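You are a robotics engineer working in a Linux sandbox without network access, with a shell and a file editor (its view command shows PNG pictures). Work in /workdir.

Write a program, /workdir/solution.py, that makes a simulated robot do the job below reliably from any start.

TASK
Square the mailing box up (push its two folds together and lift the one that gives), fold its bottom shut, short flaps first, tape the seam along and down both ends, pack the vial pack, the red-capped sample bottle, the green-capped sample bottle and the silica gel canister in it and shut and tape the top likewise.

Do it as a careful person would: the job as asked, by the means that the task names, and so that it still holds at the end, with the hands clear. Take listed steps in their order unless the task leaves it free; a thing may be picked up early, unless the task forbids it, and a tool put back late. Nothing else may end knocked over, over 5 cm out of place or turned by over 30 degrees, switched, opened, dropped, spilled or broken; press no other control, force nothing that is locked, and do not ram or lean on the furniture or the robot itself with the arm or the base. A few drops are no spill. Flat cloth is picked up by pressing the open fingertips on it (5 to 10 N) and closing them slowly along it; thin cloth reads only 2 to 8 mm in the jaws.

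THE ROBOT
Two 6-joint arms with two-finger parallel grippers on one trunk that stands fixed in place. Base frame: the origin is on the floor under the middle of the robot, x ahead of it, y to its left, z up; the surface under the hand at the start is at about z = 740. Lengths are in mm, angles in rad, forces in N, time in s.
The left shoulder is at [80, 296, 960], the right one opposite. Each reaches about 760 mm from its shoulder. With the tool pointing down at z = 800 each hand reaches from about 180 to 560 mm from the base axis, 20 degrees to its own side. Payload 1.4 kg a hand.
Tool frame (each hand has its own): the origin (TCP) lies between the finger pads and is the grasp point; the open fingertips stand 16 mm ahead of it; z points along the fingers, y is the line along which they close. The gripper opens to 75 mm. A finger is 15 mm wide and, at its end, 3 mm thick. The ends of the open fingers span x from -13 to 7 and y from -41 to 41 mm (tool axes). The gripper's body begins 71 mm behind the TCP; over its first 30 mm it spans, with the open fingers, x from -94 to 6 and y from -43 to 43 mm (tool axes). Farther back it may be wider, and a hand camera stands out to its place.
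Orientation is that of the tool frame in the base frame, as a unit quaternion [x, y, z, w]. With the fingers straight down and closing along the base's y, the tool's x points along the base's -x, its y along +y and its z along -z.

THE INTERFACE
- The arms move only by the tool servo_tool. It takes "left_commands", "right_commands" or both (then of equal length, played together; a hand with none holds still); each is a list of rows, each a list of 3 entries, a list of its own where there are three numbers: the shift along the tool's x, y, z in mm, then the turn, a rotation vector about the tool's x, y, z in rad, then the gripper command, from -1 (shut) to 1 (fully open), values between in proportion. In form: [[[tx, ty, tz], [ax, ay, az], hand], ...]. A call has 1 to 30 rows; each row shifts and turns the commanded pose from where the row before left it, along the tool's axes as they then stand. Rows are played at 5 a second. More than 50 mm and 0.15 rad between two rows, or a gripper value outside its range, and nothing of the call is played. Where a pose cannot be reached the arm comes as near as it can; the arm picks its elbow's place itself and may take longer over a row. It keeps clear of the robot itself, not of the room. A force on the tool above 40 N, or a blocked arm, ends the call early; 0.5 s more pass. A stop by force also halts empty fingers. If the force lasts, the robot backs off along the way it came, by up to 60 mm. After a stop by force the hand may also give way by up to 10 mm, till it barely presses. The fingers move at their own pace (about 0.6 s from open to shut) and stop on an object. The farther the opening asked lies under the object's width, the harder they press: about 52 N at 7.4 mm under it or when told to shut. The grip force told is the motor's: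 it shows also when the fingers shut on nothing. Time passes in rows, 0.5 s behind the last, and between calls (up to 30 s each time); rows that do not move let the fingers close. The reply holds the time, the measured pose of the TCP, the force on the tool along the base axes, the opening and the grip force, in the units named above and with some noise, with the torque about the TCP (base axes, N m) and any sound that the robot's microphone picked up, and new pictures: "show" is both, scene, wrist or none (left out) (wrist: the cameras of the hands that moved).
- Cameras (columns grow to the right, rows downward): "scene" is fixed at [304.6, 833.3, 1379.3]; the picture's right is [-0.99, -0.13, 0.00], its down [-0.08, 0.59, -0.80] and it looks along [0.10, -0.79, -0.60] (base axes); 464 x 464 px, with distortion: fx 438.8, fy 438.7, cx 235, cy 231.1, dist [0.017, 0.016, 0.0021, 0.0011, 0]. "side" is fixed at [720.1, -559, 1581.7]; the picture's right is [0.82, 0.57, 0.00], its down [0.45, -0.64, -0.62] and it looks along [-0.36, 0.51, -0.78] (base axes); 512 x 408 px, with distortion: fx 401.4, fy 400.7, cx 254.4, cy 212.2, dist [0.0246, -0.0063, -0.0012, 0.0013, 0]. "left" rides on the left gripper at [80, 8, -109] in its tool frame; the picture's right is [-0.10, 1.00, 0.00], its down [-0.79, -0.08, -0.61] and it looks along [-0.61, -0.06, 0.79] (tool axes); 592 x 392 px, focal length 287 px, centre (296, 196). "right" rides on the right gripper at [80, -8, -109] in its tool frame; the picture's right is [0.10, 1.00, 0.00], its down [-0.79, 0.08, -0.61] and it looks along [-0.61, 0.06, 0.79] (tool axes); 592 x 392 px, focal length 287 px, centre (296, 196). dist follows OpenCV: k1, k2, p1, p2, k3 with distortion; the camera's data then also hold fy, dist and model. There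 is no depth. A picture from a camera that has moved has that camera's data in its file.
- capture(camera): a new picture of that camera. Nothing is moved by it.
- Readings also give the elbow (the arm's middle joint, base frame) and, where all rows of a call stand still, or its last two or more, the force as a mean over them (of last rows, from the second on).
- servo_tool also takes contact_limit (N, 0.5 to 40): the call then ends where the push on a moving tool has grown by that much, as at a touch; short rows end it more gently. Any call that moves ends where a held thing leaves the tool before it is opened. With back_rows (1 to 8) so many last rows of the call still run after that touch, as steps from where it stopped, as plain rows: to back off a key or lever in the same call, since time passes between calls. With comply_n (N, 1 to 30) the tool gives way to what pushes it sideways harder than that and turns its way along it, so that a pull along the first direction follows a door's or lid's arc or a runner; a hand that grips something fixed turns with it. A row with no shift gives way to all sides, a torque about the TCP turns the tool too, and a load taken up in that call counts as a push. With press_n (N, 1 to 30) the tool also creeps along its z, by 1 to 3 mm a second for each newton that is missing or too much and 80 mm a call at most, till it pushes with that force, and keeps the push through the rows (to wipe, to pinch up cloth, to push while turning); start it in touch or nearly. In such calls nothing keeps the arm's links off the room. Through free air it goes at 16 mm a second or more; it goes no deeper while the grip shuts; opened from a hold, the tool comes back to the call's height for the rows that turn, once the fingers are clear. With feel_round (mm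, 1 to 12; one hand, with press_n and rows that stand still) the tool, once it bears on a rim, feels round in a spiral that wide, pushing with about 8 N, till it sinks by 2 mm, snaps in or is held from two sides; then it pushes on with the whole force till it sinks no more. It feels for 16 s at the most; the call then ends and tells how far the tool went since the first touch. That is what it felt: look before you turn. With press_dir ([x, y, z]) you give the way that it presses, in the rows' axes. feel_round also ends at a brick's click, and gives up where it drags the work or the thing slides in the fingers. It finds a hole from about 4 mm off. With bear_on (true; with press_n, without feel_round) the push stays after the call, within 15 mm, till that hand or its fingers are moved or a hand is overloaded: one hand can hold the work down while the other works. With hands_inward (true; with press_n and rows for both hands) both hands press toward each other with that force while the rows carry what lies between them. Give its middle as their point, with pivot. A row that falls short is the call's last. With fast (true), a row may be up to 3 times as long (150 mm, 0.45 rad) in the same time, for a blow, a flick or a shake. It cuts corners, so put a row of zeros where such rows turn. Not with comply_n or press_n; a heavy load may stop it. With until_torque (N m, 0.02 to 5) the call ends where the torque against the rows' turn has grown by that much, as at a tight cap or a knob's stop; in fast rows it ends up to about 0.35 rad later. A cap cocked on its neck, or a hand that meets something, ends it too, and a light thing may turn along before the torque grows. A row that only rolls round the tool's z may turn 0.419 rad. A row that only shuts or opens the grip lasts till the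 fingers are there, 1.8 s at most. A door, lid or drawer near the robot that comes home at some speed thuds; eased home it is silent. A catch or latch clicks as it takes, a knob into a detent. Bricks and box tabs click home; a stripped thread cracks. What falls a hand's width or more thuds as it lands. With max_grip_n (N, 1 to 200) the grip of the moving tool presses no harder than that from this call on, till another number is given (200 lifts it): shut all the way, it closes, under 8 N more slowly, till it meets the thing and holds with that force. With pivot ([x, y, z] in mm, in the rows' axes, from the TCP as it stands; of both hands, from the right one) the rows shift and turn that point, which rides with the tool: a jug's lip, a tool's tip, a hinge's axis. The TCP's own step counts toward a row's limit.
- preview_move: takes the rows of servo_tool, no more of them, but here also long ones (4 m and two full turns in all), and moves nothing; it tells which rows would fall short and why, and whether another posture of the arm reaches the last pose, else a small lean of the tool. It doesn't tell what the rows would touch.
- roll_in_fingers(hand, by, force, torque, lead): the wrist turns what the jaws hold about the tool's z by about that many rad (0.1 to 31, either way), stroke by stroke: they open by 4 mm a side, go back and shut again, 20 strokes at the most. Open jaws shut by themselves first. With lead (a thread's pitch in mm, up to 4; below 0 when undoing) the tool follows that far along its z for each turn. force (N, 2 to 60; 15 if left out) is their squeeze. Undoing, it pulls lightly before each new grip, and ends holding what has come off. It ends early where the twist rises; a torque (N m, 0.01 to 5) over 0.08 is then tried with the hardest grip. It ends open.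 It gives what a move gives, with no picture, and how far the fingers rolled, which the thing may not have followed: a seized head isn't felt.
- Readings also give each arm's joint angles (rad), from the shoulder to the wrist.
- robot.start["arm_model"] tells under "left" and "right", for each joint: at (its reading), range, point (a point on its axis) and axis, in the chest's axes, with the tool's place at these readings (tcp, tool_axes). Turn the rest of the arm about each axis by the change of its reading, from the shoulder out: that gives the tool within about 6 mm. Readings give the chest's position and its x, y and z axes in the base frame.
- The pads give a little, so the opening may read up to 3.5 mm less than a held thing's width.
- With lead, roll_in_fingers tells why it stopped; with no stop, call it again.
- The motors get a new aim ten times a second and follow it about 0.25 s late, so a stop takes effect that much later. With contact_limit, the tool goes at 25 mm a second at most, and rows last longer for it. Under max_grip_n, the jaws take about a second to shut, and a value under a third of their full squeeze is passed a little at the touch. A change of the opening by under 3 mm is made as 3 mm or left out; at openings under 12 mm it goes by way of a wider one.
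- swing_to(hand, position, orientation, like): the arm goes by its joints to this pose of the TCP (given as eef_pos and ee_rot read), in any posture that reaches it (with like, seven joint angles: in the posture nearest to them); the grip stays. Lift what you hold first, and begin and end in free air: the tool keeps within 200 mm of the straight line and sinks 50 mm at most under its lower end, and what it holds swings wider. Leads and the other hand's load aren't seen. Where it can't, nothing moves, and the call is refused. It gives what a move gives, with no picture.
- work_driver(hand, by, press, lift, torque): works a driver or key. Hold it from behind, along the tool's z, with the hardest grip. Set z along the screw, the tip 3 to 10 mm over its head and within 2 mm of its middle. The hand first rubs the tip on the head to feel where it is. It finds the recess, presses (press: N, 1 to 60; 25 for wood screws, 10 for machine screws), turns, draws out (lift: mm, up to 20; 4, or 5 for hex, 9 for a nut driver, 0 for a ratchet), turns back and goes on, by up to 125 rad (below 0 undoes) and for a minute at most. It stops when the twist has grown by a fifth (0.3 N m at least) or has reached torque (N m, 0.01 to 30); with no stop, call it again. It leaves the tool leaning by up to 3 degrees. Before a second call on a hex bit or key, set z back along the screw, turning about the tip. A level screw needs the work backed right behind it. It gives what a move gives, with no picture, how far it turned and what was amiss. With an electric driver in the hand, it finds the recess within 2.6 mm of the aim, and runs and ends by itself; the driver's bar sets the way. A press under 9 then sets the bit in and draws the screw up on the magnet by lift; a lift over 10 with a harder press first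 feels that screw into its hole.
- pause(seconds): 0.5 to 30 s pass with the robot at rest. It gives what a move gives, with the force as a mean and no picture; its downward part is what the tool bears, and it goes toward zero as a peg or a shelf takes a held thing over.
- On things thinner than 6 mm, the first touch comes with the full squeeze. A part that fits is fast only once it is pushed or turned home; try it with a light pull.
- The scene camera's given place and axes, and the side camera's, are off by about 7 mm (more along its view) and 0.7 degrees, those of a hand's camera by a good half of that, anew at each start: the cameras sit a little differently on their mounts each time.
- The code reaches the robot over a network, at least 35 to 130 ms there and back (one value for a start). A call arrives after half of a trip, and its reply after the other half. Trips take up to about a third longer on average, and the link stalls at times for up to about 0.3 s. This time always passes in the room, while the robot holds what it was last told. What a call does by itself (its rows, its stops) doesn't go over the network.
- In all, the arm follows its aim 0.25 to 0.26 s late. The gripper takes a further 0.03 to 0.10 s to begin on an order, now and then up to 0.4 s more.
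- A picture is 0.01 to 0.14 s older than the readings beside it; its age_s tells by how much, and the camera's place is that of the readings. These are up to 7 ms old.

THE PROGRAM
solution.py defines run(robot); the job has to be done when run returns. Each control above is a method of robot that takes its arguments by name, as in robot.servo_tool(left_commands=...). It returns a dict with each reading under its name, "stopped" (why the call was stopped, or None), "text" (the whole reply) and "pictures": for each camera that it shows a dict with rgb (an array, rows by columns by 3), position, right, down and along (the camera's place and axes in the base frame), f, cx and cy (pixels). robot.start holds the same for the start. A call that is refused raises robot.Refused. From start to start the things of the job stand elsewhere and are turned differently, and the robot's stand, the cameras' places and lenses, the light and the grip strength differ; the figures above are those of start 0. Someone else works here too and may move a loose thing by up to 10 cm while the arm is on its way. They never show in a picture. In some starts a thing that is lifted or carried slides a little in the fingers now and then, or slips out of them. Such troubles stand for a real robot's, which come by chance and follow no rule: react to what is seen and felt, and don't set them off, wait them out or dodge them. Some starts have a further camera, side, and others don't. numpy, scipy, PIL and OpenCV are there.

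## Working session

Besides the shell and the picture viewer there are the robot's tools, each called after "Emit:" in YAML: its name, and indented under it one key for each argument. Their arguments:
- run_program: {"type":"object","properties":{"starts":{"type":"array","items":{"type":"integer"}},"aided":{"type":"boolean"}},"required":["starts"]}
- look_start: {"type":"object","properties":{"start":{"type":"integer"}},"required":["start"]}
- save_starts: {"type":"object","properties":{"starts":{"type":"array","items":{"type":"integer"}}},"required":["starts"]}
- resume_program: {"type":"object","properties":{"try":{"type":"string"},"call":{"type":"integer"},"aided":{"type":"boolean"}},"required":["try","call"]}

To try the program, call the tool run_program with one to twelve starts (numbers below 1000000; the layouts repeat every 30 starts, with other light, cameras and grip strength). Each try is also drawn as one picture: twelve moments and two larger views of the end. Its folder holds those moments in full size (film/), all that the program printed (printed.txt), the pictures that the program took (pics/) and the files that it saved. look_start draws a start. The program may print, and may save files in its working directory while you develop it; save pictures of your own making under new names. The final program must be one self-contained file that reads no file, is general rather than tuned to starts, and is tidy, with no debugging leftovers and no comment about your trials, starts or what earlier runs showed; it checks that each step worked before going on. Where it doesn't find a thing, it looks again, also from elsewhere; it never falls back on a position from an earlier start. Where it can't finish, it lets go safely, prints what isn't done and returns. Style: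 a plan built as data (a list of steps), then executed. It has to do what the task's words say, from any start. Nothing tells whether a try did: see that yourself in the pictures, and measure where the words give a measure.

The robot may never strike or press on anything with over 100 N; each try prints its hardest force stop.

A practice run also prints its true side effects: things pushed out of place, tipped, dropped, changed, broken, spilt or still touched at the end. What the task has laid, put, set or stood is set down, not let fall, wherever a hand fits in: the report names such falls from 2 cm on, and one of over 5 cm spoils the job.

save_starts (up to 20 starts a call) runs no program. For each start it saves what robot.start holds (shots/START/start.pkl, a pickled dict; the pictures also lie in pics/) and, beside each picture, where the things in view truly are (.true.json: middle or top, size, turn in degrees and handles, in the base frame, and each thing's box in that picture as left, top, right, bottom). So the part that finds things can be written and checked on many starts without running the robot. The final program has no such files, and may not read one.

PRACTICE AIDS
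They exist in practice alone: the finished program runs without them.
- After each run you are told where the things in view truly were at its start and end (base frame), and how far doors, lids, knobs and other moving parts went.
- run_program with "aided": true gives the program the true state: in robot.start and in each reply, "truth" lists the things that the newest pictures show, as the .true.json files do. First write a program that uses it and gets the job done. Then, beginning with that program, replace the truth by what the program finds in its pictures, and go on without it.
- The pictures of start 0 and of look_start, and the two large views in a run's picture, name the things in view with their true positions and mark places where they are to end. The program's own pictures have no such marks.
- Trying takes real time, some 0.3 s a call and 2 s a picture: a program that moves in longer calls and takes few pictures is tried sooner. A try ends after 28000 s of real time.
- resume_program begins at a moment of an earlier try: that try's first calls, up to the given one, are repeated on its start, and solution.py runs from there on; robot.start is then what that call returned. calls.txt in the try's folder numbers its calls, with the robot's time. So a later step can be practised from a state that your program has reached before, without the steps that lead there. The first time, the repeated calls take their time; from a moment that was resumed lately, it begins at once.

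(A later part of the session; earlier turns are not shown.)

```bash
cd /workdir; cat src/a_geom.py src/b_arm.py src/c_rig.py
```

```text
"""Set up a mailing box, tape its bottom, pack four things into it, and shut and tape its top.

Lengths are in mm, forces in N and angles in degrees; joint angles alone are in rad. Poses are 4 x 4 matrices.
"""
import re
from collections import namedtuple
from contextlib import suppress
from dataclasses import dataclass, field, replace

import cv2
import numpy as np
from scipy.spatial.transform import Rotation

TABLE = 740.0
HANDS = ("left", "right")
SIDE = {"left": 1, "right": -1}
X, Y, Z = np.eye(3)


class Trouble(Exception):
    """A step did not work."""


# ---------------------------------------------------------------- geometry

def vec(*values):
    return np.array(values, float)


def sin(angle):
    return np.sin(np.radians(angle))


def cos(angle):
    return np.cos(np.radians(angle))


def norm(v):
    return float(np.linalg.norm(v))


def unit(v):
    return v / norm(v)


def cross(a, b):
    return vec(a[1] * b[2] - a[2] * b[1], a[2] * b[0] - a[0] * b[2], a[0] * b[1] - a[1] * b[0])


def heading(angle):
    return vec(cos(angle), sin(angle), 0)


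def azimuth(v):
    return float(np.degrees(np.arctan2(v[1], v[0])))


def wrap(angle, period=360):
    return (angle + period / 2) % period - period / 2


def level(p, z=0.0):
    return vec(p[0], p[1], z)


def turn(axis, angle=1.0):
    """Rotation matrix for the rotation vector axis * angle."""
    size = norm(axis) * angle
    if abs(size) < 1e-9:
        return np.eye(3)
    x, y, z = unit(axis)
    k = np.array([[0, -z, y], [z, 0, -x], [-y, x, 0]])
    return np.eye(3) + sin(size) * k + (1 - cos(size)) * k @ k


def rotvec(rotation):
    return np.degrees(Rotation.from_matrix(rotation).as_rotvec())


def axes(z, x):
    """Rotation whose z axis is z and whose x axis lies as near to x as it can."""
    z = unit(z)
    x = unit(x - z * (x @ z))
    return np.array([x, cross(z, x), z]).T


def pose(place, rotation=np.eye(3)):
    result = np.eye(4)
    result[:3, :3], result[:3, 3] = rotation, place
    return result


def inverse(frame):
    return pose(-frame[:3, :3].T @ frame[:3, 3], frame[:3, :3].T)


def carry(frame, points):
    return points @ frame[:3, :3].T + frame[:3, 3]


def nudge(twist):
    return pose(twist[:3], turn(twist[3:]))


def gap_between(a, b):
    """The shift and the turn, along a's axes, that lead from pose a to pose b."""
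    step = inverse(a) @ b
    return np.r_[step[:3, 3], rotvec(step[:3, :3])]


def shifted(frame, shift):
    return pose(frame[:3, 3] + shift, frame[:3, :3])


def blend(a, b, part):
    return a @ nudge(gap_between(a, b) * part)


def beads(a, b, radius, count):
    """A row of balls (x, y, z, radius) from a to b."""
    return np.c_[np.linspace(a, b, count), np.full(count, radius)]


# ---------------------------------------------------------------- one arm

class Arm:
    """Kinematics of an arm, and the errors that lie between its readings and its true pose."""
    LOW = np.radians([-148, -88, 2, -88, -88, -118])
    HIGH = np.radians([148, 118, 175, 88, 88, 118])
    STIFFNESS = vec(80, 80, 80, 10, 10, 10)
    UPPER, FORE, BEND = 264.0, np.hypot(245, 60), np.arctan2(60, 245)

    def __init__(self, hand):
        self.base = vec(60, 300 * SIDE[hand], 959.8)
        self.errors = np.zeros(12)

    def chain(self, q):
        """The tool's pose, a point on each joint's axis, and those axes."""
        out = vec(np.cos(q[0]), np.sin(q[0]), 0)
        across = cross(Z, out)

        def way(pitch):
            return out * np.cos(pitch) - Z * np.sin(pitch)

        shoulder = self.base + 20 * out
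        elbow = shoulder + self.UPPER * way(q[1] - np.pi / 2)
        slope = q[1] + q[2] - np.pi / 2
        joint = elbow + self.FORE * way(slope - self.BEND)
        ahead, under = way(slope + q[3]), way(slope + q[3] + np.pi / 2)
        wrist = joint + 74 * ahead
        z = ahead * np.cos(q[4]) + across * np.sin(q[4])
        x = under * np.cos(q[5]) + cross(z, under) * np.sin(q[5])
        tool = pose(wrist + 166.3 * z + 44 * x, np.array([x, cross(z, x), z]).T)
        return (tool, np.array([self.base, shoulder, elbow, joint, wrist, wrist]),
                np.array([Z, across, across, across, -under, z]))

    def tool(self, q):
        return self.chain(q)[0]

    def solve(self, tool):
        """Joint angles for a pose, and by how far it lies within reach."""
        x, z = tool[:3, 0], tool[:3, 2]
        wrist = tool[:3, 3] - 166.3 * z - 44 * x - self.base
        swing = np.arctan2(wrist[1], wrist[0])
        out = vec(np.cos(swing), np.sin(swing), 0)
        pitch = np.arctan2(-z[2], z @ out)
        under = -out * np.sin(pitch) - Z * np.cos(pitch)
        far, high = wrist @ out - 20 - 74 * np.cos(pitch), wrist[2] + 74 * np.sin(pitch)
        span, a, b = np.hypot(far, high), self.UPPER, self.FORE
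        lift = np.arctan2(far, high) - np.arccos(np.clip((a * a + span * span - b * b) / (2 * a * span), -1, 1))
        bend = np.arccos(np.clip((span * span - a * a - b * b) / (2 * a * b), -1, 1)) + self.BEND
        yaw = np.arcsin(np.clip(z @ cross(Z, out), -1, 1))
        roll = np.arctan2(cross(under, x) @ z, under @ x)
        return vec(swing, lift, bend, pitch - lift - bend + np.pi / 2, yaw, roll), a + b - span

    def slack(self, tool):
        q, spare = self.solve(tool)
        return np.r_[np.degrees(np.minimum(q - self.LOW, self.HIGH - q)), spare]

    def reachable(self, tool, least=2.5):
        """The nearest pose that keeps a little way from the joints' ends."""
        weights = vec(1, 1, 1, 1.15, 1.15, 1.15)
        for _ in range(25):
            slack = self.slack(tool)
            worst = int(np.argmin(slack))
            if slack[worst] >= least - 0.05:
                break
            slope = vec(*[self.slack(tool @ nudge(e * weights * 0.01))[worst] - slack[worst] for e in np.eye(6)]) / 0.01
            step = slope * (least - slack[worst]) / (slope @ slope + 1e-6)
            tool = tool @ nudge(step * weights * min(1, 15 / (norm(step) + 1e-9)))
        return tool

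    def footing(self, errors):
        return pose(self.base) @ nudge(errors[6:12]) @ pose(-self.base)

    def true_pose(self, reading, errors=None):
        errors = self.errors if errors is None else errors
        q = self.solve(reading)[0]
        return self.footing(errors) @ self.tool(q + np.radians(errors[:6])) @ inverse(self.tool(q)) @ reading

    def order(self, tool, force=np.zeros(3), at=None, torque=np.zeros(3)):
        """The pose to command so that the tool truly stands at `tool` while it exerts that force and torque."""
        tool = inverse(self.footing(self.errors)) @ tool
        q = self.solve(tool)[0]
        plain, points, joint_axes = self.chain(q)
        lever = (tool[:3, 3] if at is None else at) - points
        load = np.cross(joint_axes, lever) @ force / 1000 + joint_axes @ torque
        return self.tool(q + load / self.STIFFNESS - np.radians(self.errors[:6])) @ inverse(plain) @ tool

    def balls(self, tool, width):
        """Balls that cover the arm and its hand."""
        q = self.solve(tool)[0]
        _, shoulder, elbow, joint, wrist, _ = self.chain(q)[1]
        parts = [beads(shoulder, elbow, 55, 7), beads(elbow, joint, 70, 6), beads(joint, wrist, 52, 3),
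                 beads(wrist, carry(tool, vec(-44, 0, -110)), 48, 3),
                 beads(carry(tool, vec(0, 0, -125)), carry(tool, vec(80, 0, -109)), 24, 4)]
        for side in (-1, 1):
            y = side * (width / 2 + 5)
            for a, b, radius in ((vec(-3, y, 8), vec(-10, y, -70), 14), (vec(-15, y, -5), vec(-75, y, -70), 18),
                                 (vec(-75, 30 * side, -88), vec(-10, 30 * side, -88), 30)):
                parts.append(beads(carry(tool, a), carry(tool, b), radius, 5))
        return np.vstack(parts)


# ---------------------------------------------------------------- both arms

NONE = np.zeros(3)
DOWN = np.diag([-1.0, 1.0, -1.0])
SHUT, OPEN = -1.0, 1.0
FELL_SHORT = "out of reach"
Goal = namedtuple("Goal", "tool grip force at torque", defaults=(None, NONE, None, NONE))
Goal.__doc__ = "A true pose of the tool, its grip (None: as it is), and the force that it is to exert at a point."


def opening(width):
    return float(np.clip(width / 37.5 - 1, SHUT, OPEN))


def touching(point, rotation, tip, grip=None, force=NONE):
    """The goal that has the hand's point `tip` at `point`, and pushes there."""
    return Goal(pose(point - rotation @ tip, rotation), grip, force, point)


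def gazing(hand, eye, target, roll=0.0):
    """The goal that has the hand's camera at `eye` and the target in the part of its picture that is free."""
    back = level(vec(60, 300 * SIDE[hand], 0) - eye)
    rotation = axes(target - eye, back + 0.3 * norm(back) * Z) @ turn(Z, roll) @ turn(Y, 17)
    return touching(eye, rotation, vec(80, 8 * SIDE[hand], -109))


class Rig:
    """Moves the arms to true poses, and keeps what the robot last told."""

    def __init__(self, robot):
        self.robot, self.reply, self.heard = robot, robot.start, []
        self.arms = {hand: Arm(hand) for hand in HANDS}
        self.eyes = Eyes(self.arms)
        self.pictures = dict(robot.start["pictures"])
        self.fixed = [name for name in ("scene", "side") if name in self.pictures]
        self.mounts = {hand: inverse(self.reading(hand)) @ camera_pose(self.pictures[hand]) for hand in HANDS}
        self.aim = {hand: self.reading(hand) for hand in HANDS}
        self.grip = {hand: opening(self.width(hand)) for hand in HANDS}
        self.adrift, self.held = set(), np.zeros((0, 4))

    def call(self, control, **arguments):
        try:
            reply = getattr(self.robot, control)(**arguments)
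        except self.robot.Refused as reason:
            raise Trouble(f"the robot refused a move ({reason})") from None
        if "left_eef_pos" in reply:
            self.reply = reply
        self.heard += [line for line in reply["text"].split("\n") if line.startswith("heard")]
        return reply

    def reading(self, hand):
        return pose(self.reply[hand + "_eef_pos"], Rotation.from_quat(self.reply[hand + "_ee_rot"]).as_matrix())

    def tool(self, hand):
        return self.arms[hand].true_pose(self.reading(hand))

    def point(self, hand, tip=NONE):
        return carry(self.tool(hand), tip)

    def width(self, hand):
        return self.reply[hand + "_width"]

    def outlook(self, name):
        """The camera's last picture, placed where the camera stands now: it tells what a new one would cover."""
        balls = np.vstack([self.arms[hand].balls(self.tool(hand), self.width(hand)) for hand in HANDS if hand != name] + [self.load()])
        view = View(name, self.pictures[name], self.reading(name) if name in HANDS else None, balls)
        if name in HANDS:
            view.frame = view.given = view.reading @ self.mounts[name]
            view.hide_gripper(self.width(name))
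        view.frame = self.eyes.camera(view)
        return view

    def view(self, name):
        self.pictures[name] = self.call("capture", camera=name)["pictures"][name]
        if name in HANDS:
            self.mounts[name] = inverse(self.reading(name)) @ camera_pose(self.pictures[name])
        return self.outlook(name)

    def load(self):
        """Balls that cover what the right hand holds."""
        return np.c_[carry(self.tool("right"), self.held[:, :3]), self.held[:, 3]]

    def within_reach(self, hand, tool, least=5):
        """The pose, leant outward about the grasp point as far as the arm needs."""
        axis = unit(cross(level(tool[:3, 3] - self.arms[hand].base), Z))
        poses = [pose(tool[:3, 3], turn(axis, lean) @ tool[:3, :3]) for lean in range(0, 61, 2)]
        return max(poses, key=lambda p: min(self.slack(hand, Goal(p), 4), least))

    def slack(self, hand, goal, reserve=0):
        """How far the goal lies within the arm's limits. A stretched arm reads false forces, so some reach may be kept in reserve."""
        return (self.arms[hand].slack(self.order(hand, goal)) - reserve * np.eye(7)[6]).min()

    def order(self, hand, goal):
        return self.arms[hand].order(goal.tool, goal.force, goal.at, goal.torque)

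    def rows(self, starts, ends, pace, swing):
        """Commanded poses, one dict for each row, that lead the hands from starts to ends, as straight as the arms allow."""
        def line(a, b, pace, swing):
            gaps = [gap_between(a[hand], b[hand]) for hand in b]
            count = int(max(max(norm(gap[:3]) / pace, norm(gap[3:]) / swing) for gap in gaps) + 0.999) or 1
            return [{hand: blend(a[hand], b[hand], (i + 1) / count) for hand in b} for i in range(count)]

        rows = [{hand: self.arms[hand].reachable(row[hand]) for hand in row} for row in line(starts, ends, pace, swing)]
        return [row for a, b in zip([starts] + rows, rows) for row in line(a, b, 49, 8.4)]

    def play(self, paths, pace, swing, hold, **options):
        """paths: for each hand a list of (commanded pose, grip). Returns why the robot stopped early, if it did."""
        now, grips, table = {hand: self.aim[hand] for hand in paths}, dict(self.grip), []
        for i in range(max(map(len, paths.values()))):
            stage = {hand: path[min(i, len(path) - 1)] for hand, path in paths.items()}
            grips = {hand: grips[hand] if grip is None else grip for hand, (_, grip) in stage.items()}
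            table += [(row, grips) for row in self.rows(now, {hand: s[0] for hand, s in stage.items()}, pace, swing)]
            now = table[-1][0]
        table += table[-1:] * hold
        for first in range(0, len(table), 30):
            commands = {hand + "_commands": [] for hand in paths}
            for row, grips in table[first:first + 30]:
                for hand in paths:
                    step = gap_between(self.aim[hand], row[hand])
                    commands[hand + "_commands"].append([step[:3].tolist(), np.radians(step[3:]).tolist(), float(grips[hand])])
                    self.aim[hand], self.grip[hand] = row[hand], grips[hand]
            try:
                reply = self.call("servo_tool", **commands, **options)
            except Trouble:
                self.lose_aim()
                raise
            if reply["stopped"]:
                self.lose_aim()
                return reply["stopped"]
            misses = re.findall(r"short by ([\d.]+) mm and ([\d.]+) rad", reply["text"])
            if misses:
                self.adrift |= set(paths)
            if sum(float(shift) + 100 * float(swing) for shift, swing in misses) > 25:
                return FELL_SHORT
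        return None

    def lose_aim(self):
        self.aim, self.adrift = {hand: self.reading(hand) for hand in HANDS}, set(HANDS)

    def move(self, pace=25, swing=7, hold=0, options=None, **goals):
        """Leads each named hand straight through its goal or list of goals."""
        paths = {hand: [(self.order(hand, goal), goal.grip) for goal in ([path] if isinstance(path, Goal) else path)]
                 for hand, path in goals.items()}
        stopped = self.play(paths, pace, swing, hold, **options or {})
        if stopped:
            raise Trouble(f"a move was cut short ({stopped})")

    def travel(self, pace=40, **goals):
        """Takes each named hand through free air to its goal, turning all joints evenly."""
        paths = {}
        for hand, goal in goals.items():
            arm = self.arms[hand]
            end = arm.reachable(self.order(hand, goal))
            first, last = arm.solve(self.aim[hand])[0], arm.solve(end)[0]
            paths[hand] = [(arm.tool(q), goal.grip) for q in np.linspace(first, last, 7)[1:-1]] + [(end, goal.grip)]
        stopped = self.play(paths, pace, 8.2, 0)
        if stopped not in (None, FELL_SHORT):
            raise Trouble(f"a move was cut short ({stopped})")
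        for hand in sorted(self.adrift & set(goals)):
            self.aim[hand] = end = paths[hand][-1][0]
            self.call("swing_to", hand=hand, position=end[:3, 3].tolist(), like=list(self.reply[hand + "_joint angles"]),
                      orientation=Rotation.from_matrix(end[:3, :3]).as_quat().tolist())
            self.adrift.discard(hand)

    def settle(self, tolerance=2.0, **goals):
        """Moves to the goals in free air and takes out what the joints' friction and sag leave."""
        self.move(pace=15, hold=1, **goals)
        for _ in range(2):
            misses = {hand: gap_between(self.tool(hand), goal.tool) for hand, goal in goals.items()}
            if all(norm(miss[:3]) < tolerance for miss in misses.values()):
                break
            self.play({hand: [(self.aim[hand] @ nudge(np.clip(miss * 0.85, -10, 10)), None)] for hand, miss in misses.items()}, 10, 4, 1)

    def move_on(self, hand, start, end, pace):
        """Moves as from start to end, and keeps what settling has added to the command."""
        stopped = self.play({hand: [(self.aim[hand] @ inverse(start) @ end, None)]}, pace, 4, 1)
        if stopped:
            raise Trouble(f"a move was cut short ({stopped})")

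    def set_grip(self, hand, grip, **options):
        self.play({hand: [(self.aim[hand], grip)]}, 25, 7, 2, **options)

    def pause(self, seconds):
        self.call("pause", seconds=seconds)
```

```bash
cd /workdir; cat src/g_arrange.py src/h_box.py
```

```text
# ---------------------------------------------------------------- picking up and setting down

FLAT_PLACE, FLAT_ANGLE = vec(425, -80, TABLE), -90
GRASP_HEIGHT = {VIALS.name: 33, RED.name: 69, GREEN.name: 69, CANISTER.name: 35}
GRASP_WIDTH = {VIALS.name: 45, RED.name: 27, GREEN.name: 27, CANISTER.name: 44, GUN.name: 22}
GUN_REST = pose(vec(480, -420, TABLE), turn(Z, 70))
GUN_BALLS = np.vstack([beads(vec(-180, -24, 29), vec(100, -50, 29), 25, 10), beads(10 * Z, 10 * Z, 62, 1)])
LEAST_ROOM = -7
Lean = namedtuple("Lean", "pitch roll")
Lean.__doc__ = "Pitch leans the fingers along their faces; roll leans them sideways, so that a flat-sided thing tilts with them."
UPRIGHT = Lean(0, 0)
GENTLE, HARD = {"max_grip_n": 18}, {"max_grip_n": 200}


def obstacles(job, kind):
    """Balls that cover the other things on the table, and the box once it stands."""
    shapes = {VIALS.name: beads(vec(-20, 0, 16), vec(20, 0, 16), 28, 3), CANISTER.name: beads(20 * Z, 20 * Z, 28, 1), GUN.name: GUN_BALLS}
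    placed = [(place, shapes.get(name, beads(20 * Z, 52 * Z, 20, 2))) for name, place in job.others(kind).items()]
    if job.box.shear > 45:
        placed.append((job.box.frame, np.c_[CUBE * vec(65, 30, 45) + 40 * Z, np.full(8, 75)]))
    return np.vstack([np.c_[carry(place, balls[:, :3]), balls[:, 3]] for place, balls in placed])


def clearance(a, b):
    return (np.linalg.norm(a[:, None, :3] - b[None, :, :3], axis=2) - a[:, None, 3] - b[None, :, 3]).min()


def grasp_pose(job, hand, kind, place, lean=UPRIGHT):
    """The pose in which the hand holds the thing at that place with most room, and how much room that is."""
    rig, point, others = job.rig, place[:3, 3] + GRASP_HEIGHT[kind.name] * Z, obstacles(job, kind)
    outward = azimuth(point - rig.arms[hand].base)
    angles = azimuth(place[:3, 0]) + vec(0, 180) if kind.period else outward + np.arange(-100, 101, 10)

    def room(tool):
        balls = rig.arms[hand].balls(tool, GRASP_WIDTH[kind.name] + 24)
        column = np.hypot(*(balls[-34:, :2] - rig.arms[hand].base[:2]).T) - balls[-34:, 3] - 85
        least = min(3 * rig.slack(hand, Goal(tool), 11), clearance(balls, others) + 4, column.min(), 25)
        return least - abs(wrap(azimuth(-tool[:3, 0]) - outward)) / 50

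    tool = max((pose(point, turn(Z, angle) @ turn(Y, -lean.pitch) @ turn(X, lean.roll) @ DOWN) for angle in angles), key=room)
    return tool, room(tool)


def above(job, hand, tool, height, grip=None):
    return Goal(job.rig.within_reach(hand, shifted(tool, height * Z)), grip)


def nearest_hands(place):
    return sorted(HANDS, key=lambda hand: -place[1, 3] * SIDE[hand])


def check_hold(job, hand, kind):
    if abs(job.rig.width(hand) - GRASP_WIDTH[kind.name]) > 9:
        raise Trouble(f"the fingers do not hold the {kind.name}")


def release(job, hand, room):
    job.rig.set_grip(hand, opening(job.rig.width(hand) + room))
    job.loads.pop(hand, None)


def hover(job, hand, kind, grasp):
    """Brings the open fingers to just above the thing, watching it on the way down. Returns the pose for the grasp."""
    rig, grip = job.rig, opening(GRASP_WIDTH[kind.name] + 30)
    for _ in range(5):
        place = job.things[kind.name]
        hold = inverse(place) @ grasp(place)
        rig.travel(**{hand: above(job, hand, place @ hold, 170, OPEN)})
        for height in (130,) if kind is GUN else (75, 36):
            rig.settle(6, **{hand: above(job, hand, place @ hold, height, OPEN if height > 50 else grip)})
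            expected, (fit, place) = place, refine(kind, [rig.view(hand)], place, np.arange(-15, 16, 5))
            tell(f"look {height} {fit:.2f} {gap_between(expected, place)[[0, 1, 5]]}")
            if fit < 0.45 or norm(place[:3, 3] - expected[:3, 3]) > 17:
                break
        else:
            job.things[kind.name] = place
            rig.settle(**{hand: above(job, hand, place @ hold, 36, grip)})
            return place @ hold
        rig.move(**{hand: above(job, hand, expected @ hold, 130, OPEN)})
        job.things[kind.name] = find(job, kind, [rig.view(hand)], expected[:3, 3])
    raise Trouble(f"the {kind.name} does not stay where it was seen")


def take(job, hand, kind, grasp, squeeze):
    """Shuts the fingers on the thing. `grasp` tells the tool's pose for the thing's place."""
    rig, tool = job.rig, hover(job, hand, kind, grasp)
    rig.move_on(hand, above(job, hand, tool, 36).tool, tool, 10)
    rig.set_grip(hand, SHUT, **squeeze)
    check_hold(job, hand, kind)
    job.loads[hand] = (kind, tool)
    return tool


def pick(job, hand, kind, lean=UPRIGHT):
    """Lifts the thing. Returns how far above its foot it is held."""
    def grasp(place):
        tool, room = grasp_pose(job, hand, kind, place, lean)
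        if room < LEAST_ROOM:
            raise Trouble(f"there is no room to take the {kind.name}")
        return tool

    tool = take(job, hand, kind, grasp, GENTLE)
    height = job.rig.point(hand)[2] - TABLE
    job.rig.move(pace=15, **{hand: [above(job, hand, tool, 30), above(job, hand, tool, 110)]})
    return height


def set_down(job, hand, kind, tool):
    rig = job.rig
    rig.travel(pace=30, **{hand: above(job, hand, tool, 115)})
    rig.move(pace=15, **{hand: Goal(shifted(tool, 15 * Z))})
    rig.settle(**{hand: Goal(shifted(tool, -1 * Z))})
    release(job, hand, 22)
    rig.move(pace=20, **{hand: [above(job, hand, tool, 40), above(job, hand, tool, 150)]})


def best_lean(job, hand, kind, place):
    """The least lean with which the hand has room to take the thing there, or None."""
    leans = [Lean(pitch, roll) for pitch in range(0, 49, 12) for roll in (range(-30, 31, 10) if kind.period else [0])]
    rooms = {lean: grasp_pose(job, hand, kind, place, lean)[1] for lean in leans}
    lean = max(leans, key=lambda lean: min(rooms[lean], 2) - lean.pitch / 30 - abs(lean.roll) / 15)
    return lean if rooms[lean] > LEAST_ROOM + 2 else None


# ---------------------------------------------------------------- making room

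def flat_outline(centre, angle, margin):
    """The chart's cells that the flat box covers there."""
    return (np.abs((Chart.XY - centre[:2]) @ turn(Z, angle)[:2, :2]) < vec(205, 137) + margin).all(-1)


def next_flat_place(centre, angle):
    """Where the next push takes the flat box: it comes away from the back of the table before it turns far."""
    shift, swing = FLAT_PLACE - centre, wrap(FLAT_ANGLE - angle)
    if abs(swing) > 35 and shift[0] < -30:
        swing = 0
    return centre + shift * min(1, 130 / (norm(shift) + 1e-6)), angle + np.clip(swing, -36, 36)


def work_area(job):
    """The cells that the box, the hands and the gun will sweep, widened by a thing's size."""
    x, y = np.moveaxis(Chart.XY, 2, 0)
    area = (y < np.where((x > 310) & (x < 560), 320, 275)) & ((y > -350) | (x > 365))
    centre, angle = flat_place(job.box)
    for _ in range(8 if job.box.shear < 45 else 0):
        after, turned = next_flat_place(centre, angle)
        for part in (0, 0.33, 0.67):
            area |= flat_outline(centre + (after - centre) * part, angle + (turned - angle) * part, 50)
        centre, angle = after, turned
    return area


def parking_place(job, hand, kind, lean):
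    """A place on bare table, outside the work area, where the hand can set the thing down and take it again."""
    edge = cv2.distanceTransform(job.table.astype(np.uint8), cv2.DIST_L2, 3) * Chart.CELL
    apart = np.min([Chart.distance(ball) - ball[3] for ball in obstacles(job, kind)], 0)
    out = Chart.distance(job.rig.arms[hand].base)
    score = np.minimum(edge, 55) * 2 + np.minimum(apart, 95) - np.abs(out - 340) / 8 - Chart.distance(job.things[kind.name][:3, 3]) / 20
    score[work_area(job) | (edge < (50 if kind.period else 27)) | (apart < 45) | (out < 205) | (out > 470)] = -np.inf
    score[Chart.XY[..., 1] * SIDE[hand] < 0] = -np.inf
    while score.max() > -np.inf:
        point = level(Chart.XY[np.unravel_index(score.argmax(), score.shape)], TABLE)
        place = pose(point, turn(Z, azimuth(point - job.rig.arms[hand].base)))
        if min(grasp_pose(job, hand, kind, place, angle)[1] for angle in (UPRIGHT, lean)) > 1:
            return place
        score[Chart.distance(point) < 18] = -np.inf
    return None


def park(job, kind):
    """Sets a thing aside, where it can be taken upright later. Returns whether there was a way to."""
    place = job.things[kind.name]
    for hand in nearest_hands(place):
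        lean = best_lean(job, hand, kind, place)
        target = lean and parking_place(job, hand, kind, lean._replace(roll=0))
        if target is not None:
            height = pick(job, hand, kind, lean)
            tool = grasp_pose(job, hand, kind, target, lean._replace(roll=0))[0]
            set_down(job, hand, kind, shifted(tool, (height - GRASP_HEIGHT[kind.name]) * Z))
            job.things[kind.name] = target
            return True
    return False


def set_aside(job, kind):
    """Parks a thing, and before it as many of its neighbours as stand in the hand's way."""
    neighbours = [other for other in ITEMS if other.name in job.others(kind)]
    neighbours.sort(key=lambda other: norm(job.things[other.name][:3, 3] - job.things[kind.name][:3, 3]))
    while not park(job, kind):
        if not neighbours:
            raise Trouble(f"there is no way to set the {kind.name} aside")
        park(job, neighbours.pop(0))


def make_room(job, kind):
    place = job.things[kind.name]
    in_the_way = work_area(job)[Chart.distance(place[:3, 3]) < (30 if kind.period else 5)].any()
    if in_the_way or grasp_pose(job, nearest_hands(place)[0], kind, place)[1] < 0:
        set_aside(job, kind)


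def prodding(job, hand, point, press=0.0, drag=NONE):
    """Shut fingertips at the point, leaning outward as far as the arm needs."""
    out = level(point - job.rig.arms[hand].base)
    lean = np.interp(norm(out), (350, 480, 620), (10, 22, 48))
    return touching(point, axes(unit(out) * sin(lean) - Z * cos(lean), -out), TIP, SHUT, drag - press * Z)


def slide(job, centre, after, swing, offsets, press):
    """Pushes the box over the table with a fingertip of each hand on its top."""
    rig = job.rig

    def points(part):
        return {hand: centre + (after - centre) * part + turn(Z, swing * part) @ offsets[hand] for hand in HANDS}

    def goals(part, force, up=0, pull=0.0, extra=None):
        ahead = points(part + 0.01)
        return {hand: prodding(job, hand, point + up * Z + (extra[hand] if extra else 0), force, pull * unit(ahead[hand] - point + 1e-9))
                for hand, point in points(part).items()}

    def path(*stages):
        return {hand: [stage[hand] for stage in stages] for hand in HANDS}

    rig.travel(**goals(0, 0, 60))
    rig.move(pace=10, hold=1, **path(goals(0, 0, 6), goals(0, press)))
    starts = {hand: rig.point(hand, TIP) - point for hand, point in points(0).items()}
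    rig.move(pace=9, hold=1, **path(*[goals(part, press, pull=0.35 * press) for part in np.linspace(0, 1, 5)]))
    extra = {hand: NONE for hand in HANDS}
    for _ in range(3):
        lags = {hand: level(point + starts[hand] - rig.point(hand, TIP)) for hand, point in points(1).items()}
        if max(map(norm, lags.values())) < 3:
            break
        extra = {hand: extra[hand] + np.clip(lags[hand], -15, 15) for hand in HANDS}
        rig.move(pace=6, hold=1, **goals(1, press, pull=0.35 * press, extra=extra))
    rig.move(pace=12, **path(goals(1, press), goals(1, 0), goals(1, 0, 50)))


def place_flat_box(job):
    for _ in range(7):
        overlook(job, *HANDS)
        look(job, looseness(30, 10))
        centre, angle = flat_place(job.box)
        if norm(centre - FLAT_PLACE) < 16 and abs(wrap(angle - FLAT_ANGLE)) < 5:
            return
        after, turned = next_flat_place(centre, angle)
        nearer = np.clip(vec(400, 0, TABLE) - centre, -35, 35)
        offsets = {hand: nearer + 10 * Z + turn(Z, (angle - turned) / 2) @ mirrored(hand, 0, 85, 0) for hand in HANDS}
        slide(job, centre, after, turned - angle, offsets, 6)
        job.box = flat_box(after, turned)
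    raise Trouble("the flat box will not slide into place")


# ---------------------------------------------------------------- squaring the box and standing it up

SQUARE_ENOUGH, FOLDING_ANGLE = 78, 109
BOTTOM_PLACE, PACKING_PLACE, TIPPING_PLACE = vec(420, -15, TABLE), vec(410, -10, TABLE), vec(480, 0, TABLE)


def square_up(job):
    """The left hand stops one fold. The right pushes the other toward it and lifts it, well past square, as card springs back."""
    if job.box.shear > SQUARE_ENOUGH:
        return
    flat = job.box.shear < 8
    if flat and job.attempt:
        place_flat_box(job)
    rig, (centre, angle) = job.rig, flat_place(job.box)
    along, slant, most = heading(angle), (40, 48, 34)[job.attempt % 3], 27 + 3 * min(job.attempt, 1)
    job.shapes += [replace(job.box, shear=shear) for shear in (2.2, 30.0, 60.0, 88.0)]

    def leaning(lean):
        return axes(along * sin(lean) - Z * cos(lean), cross(along, Z))

    def stop(force, off=0, up=0):
        return touching(centre - (208 + off) * along + up * Z, leaning(slant), TIP, SHUT, force * along - min(9, force) * Z)

    def span():
        return norm(rig.point("right", TIP - 37.5 * Y) - rig.point("left", TIP))

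    def push(force, off=0, up=0):
        return touching(centre + (202 + off) * along + up * Z, leaning(-12), TIP - 37.5 * Y, OPEN, -force * along + np.sign(up - 1) * Z * (force > 0))

    def cradle(shear, press=0, lift=0, up=0):
        """One finger on the upper wall and one behind the fold press it toward the short wall's foot and swing it on."""
        wall = along * cos(shear) + Z * sin(shear)
        point = centre - (38 - max(0, shear - 85) / 3) * along + (2 * CARD + up) * Z + SHORT * wall
        return touching(point, leaning(-12), TIP + 37.5 * Y, OPEN, lift * (Z * cos(shear) - along * sin(shear)) - press * wall)

    def raise_fold(*stages):
        goals = [cradle(shear, press, 3.5) for shear, press in stages]
        rig.move(pace=10, left=[stop(-goal.force @ along) for goal in goals], right=goals)

    def demand(condition, trouble):
        if not condition:
            rig.move(pace=10, left=[stop(7), stop(0, 20), stop(0, 20, 90)], right=[push(7), push(0, 20), push(0, 20, 90)])
            raise Trouble(trouble)

    if flat:
        rig.travel(left=stop(0, 15, 130), right=push(0, 25, 130))
        rig.move(left=stop(0, 15, 40), right=push(0, 25, 40))
        rig.move(pace=8, hold=1, left=stop(0, 15, -8), right=push(0, 25, -4))
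        rig.move(pace=8, hold=1, right=push(5, -15))
        tell(f"stop {rig.point('left', TIP) - centre} {rig.point('right', TIP) - centre}")
        centre, at_first = centre + along * ((rig.point("left", TIP) - centre) @ along + 203), span()
        for force in (10, 19, most):
            rig.move(pace=12, left=stop(force), right=push(force))
            demand(span() > at_first - 20, "a finger has slipped over its fold")
        rig.move(pace=6, hold=3, left=stop(most), right=push(most, -1, 28))
        raise_fold((20, 20), (30, 14), (45, 10))
        tell(f"span {span()-at_first:.0f}")
        demand(span() < at_first - 14, "the fold did not give")
    else:
        rig.travel(left=stop(0, 15, 130), right=cradle(job.box.shear, up=70))
        rig.move(pace=10, hold=1, left=stop(0, 15, -8), right=[cradle(job.box.shear, up=20), cradle(job.box.shear)])
        centre = centre - 18 * along
    raise_fold(*[(shear, 8) for shear in range(30, 106, 15) if shear > (45 if flat else job.box.shear)])
    rig.move(pace=10, left=stop(0), right=cradle(105, 8, 2))
    rig.move(pace=15, left=[stop(0, 30, 25), stop(0, 65, 130), stop(0, 90, 230)])
    overlook(job, "left")
    rig.move(pace=10, right=[cradle(shear, 4, 4) for shear in (115, 125, 135, 142)])
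    rig.pause(5)
    tell("over")
    rig.move(pace=10, right=[cradle(shear) for shear in range(135, 89, -15)] + [cradle(88, up=45)])
    overlook(job, "right")
    job.box = replace(job.box, shear=88.0)
    look(job, looseness(25, 8, 15))
    if job.box.shear <= SQUARE_ENOUGH:
        raise Trouble("the box has not come up square")


def upright(box):
    return box.frame[2, 2] > 0.5


def pinch_card(job):
    job.rig.set_grip("left", SHUT, **HARD)
    if not 1 < job.rig.width("left") < 8:
        raise Trouble("the fingers missed the flap")


def stand_up(job, place):
    """Pinches the upper flap at the near end and tips the box up onto its far end."""
    if upright(job.box):
        return
    rig, box = job.rig, job.box
    standing = upright_box(place, FOLDING_ANGLE, np.array([box.flaps[0], np.zeros(4)]))
    job.shapes.append(standing)
    half = WALL_HEIGHTS[0] / 2 + (FLAP if box.flaps[0, 0] < 45 else 3)
    start, first = level(box.middle, TABLE), azimuth(-box.frame[:3, 2])
    pinch = axes(heading(-32), heading(58))

    def at(tip, pitch, up=0, back=0, grip=None):
        frame = turn(Z, first + wrap(FOLDING_ANGLE - 90 - first) * tip / 90) @ turn(Y, tip)
        middle = start + (place - start) * tip / 90 + (half * sin(tip) + 87 * cos(tip) + up) * Z
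        return touching(middle + frame @ vec(-111, 20, 85), frame @ turn(Y, pitch) @ pinch, back * Z, grip)

    rig.travel(left=at(0, 22, 80, 55, 0.0))
    rig.move(left=at(0, 22, 0, 55))
    rig.move(pace=10, hold=1, left=at(0, 22, 5))
    pinch_card(job)
    rig.move(pace=15, swing=6, left=[at(tip, max(5, 22 - tip / 2), 15) for tip in range(15, 91, 15)])
    rig.move(pace=6, hold=1, left=at(90, 2.5, -3))
    rig.set_grip("left", 0.0)
    rig.move(pace=15, left=at(90, 0, 20, 70))
    overlook(job, *HANDS)
    job.box = standing
    look(job, looseness(25, 10, 5, upper=[8] * 4))
    if not upright(job.box):
        raise Trouble("the box has not come upright")


def lid(box):
    """The frame on the upright box's top: x along the seam toward the left hand, y toward the robot."""
    return pose(box.middle + WALL_HEIGHTS[0] / 2 * Z, box.frame[:3, :3])


def on_box(job, point, rotation, tip, grip=None, force=NONE):
    """Like touching, but in the axes of the box's top."""
    frame = lid(job.box)
    return touching(carry(frame, point), frame[:3, :3] @ rotation, tip, grip, frame[:3, :3] @ force)


def face_robot(job):
    """Slides the taped box to where both hands reach its end walls."""
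    for _ in range(5):
        frame = lid(job.box)
        centre, angle = frame[:3, 3] + 2 * Z, azimuth(frame[:3, 0])
        if norm(level(centre - TIPPING_PLACE)) < 22 and abs(angle - 90) < 7:
            return
        after = level(TIPPING_PLACE, centre[2])
        slide(job, centre, after, 90 - angle, {hand: 85 * SIDE[hand] * frame[:3, 0] + 15 * frame[:3, 1] for hand in HANDS}, 5)
        overlook(job, *HANDS)
        job.box = upright_box(after, 90, job.box.flaps)
        look(job, looseness(25, 10))
    raise Trouble("the box will not slide into place")


def tip_over(job):
    """Lifts the box between two fingertips, off its middle, so that it swings onto its side with the open end nearest."""
    if not upright(job.box):
        return
    face_robot(job)
    rig, frame = job.rig, lid(job.box)
    start, first = carry(frame, vec(0, 60, -50)), azimuth(frame[:3, 0])
    top, end, back = level(start, 990) + 20 * X, level(start, 884) + 35 * X, heading(first + 90)
    lying = Box(pose(level(end, TABLE + CARD + SHORT / 2), axes(back, cross(Z, back))), 90.0, job.box.flaps[::-1])
    job.shapes += [job.box, lying]

    def both(*stages):
        return {hand: [at(hand, *stage) for stage in stages] for hand in HANDS}

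    def at(hand, point, roll, force=0, gap=0):
        inward, way = -SIDE[hand] * heading(first), heading(first - 90) * cos(50) - Z * sin(50)
        rotation = axes(way * cos(78) + inward * sin(78), -way) @ turn(Z, SIDE[hand] * (128 - roll))
        return touching(point - (124.5 + gap) * inward, rotation, TIP, SHUT, force * inward + 0.6 * Z * (force > 0))

    rig.travel(**{hand: at(hand, start + 110 * Z, 0, 0, 40) for hand in HANDS})
    rig.move(pace=20, **both((start, 0, 0, 30)))
    rig.settle(**{hand: at(hand, start, 0, 0, 10) for hand in HANDS})
    rig.move(pace=8, hold=1, **both((start, 0, 11)))
    rig.move(pace=8, swing=4.5, hold=3, **both((top, 75, 11)))
    tell("top")
    rig.move(pace=8, swing=4.5, hold=1, **both((end, 90, 11)))
    rig.move(pace=10, **both((end, 90, 0, 30), (end + 110 * Z, 90, 0, 40)))
    overlook(job, *HANDS)
    job.box = lying
    look(job, looseness(25, 10, 5))
    if upright(job.box):
        raise Trouble("the box has not tipped over")
```

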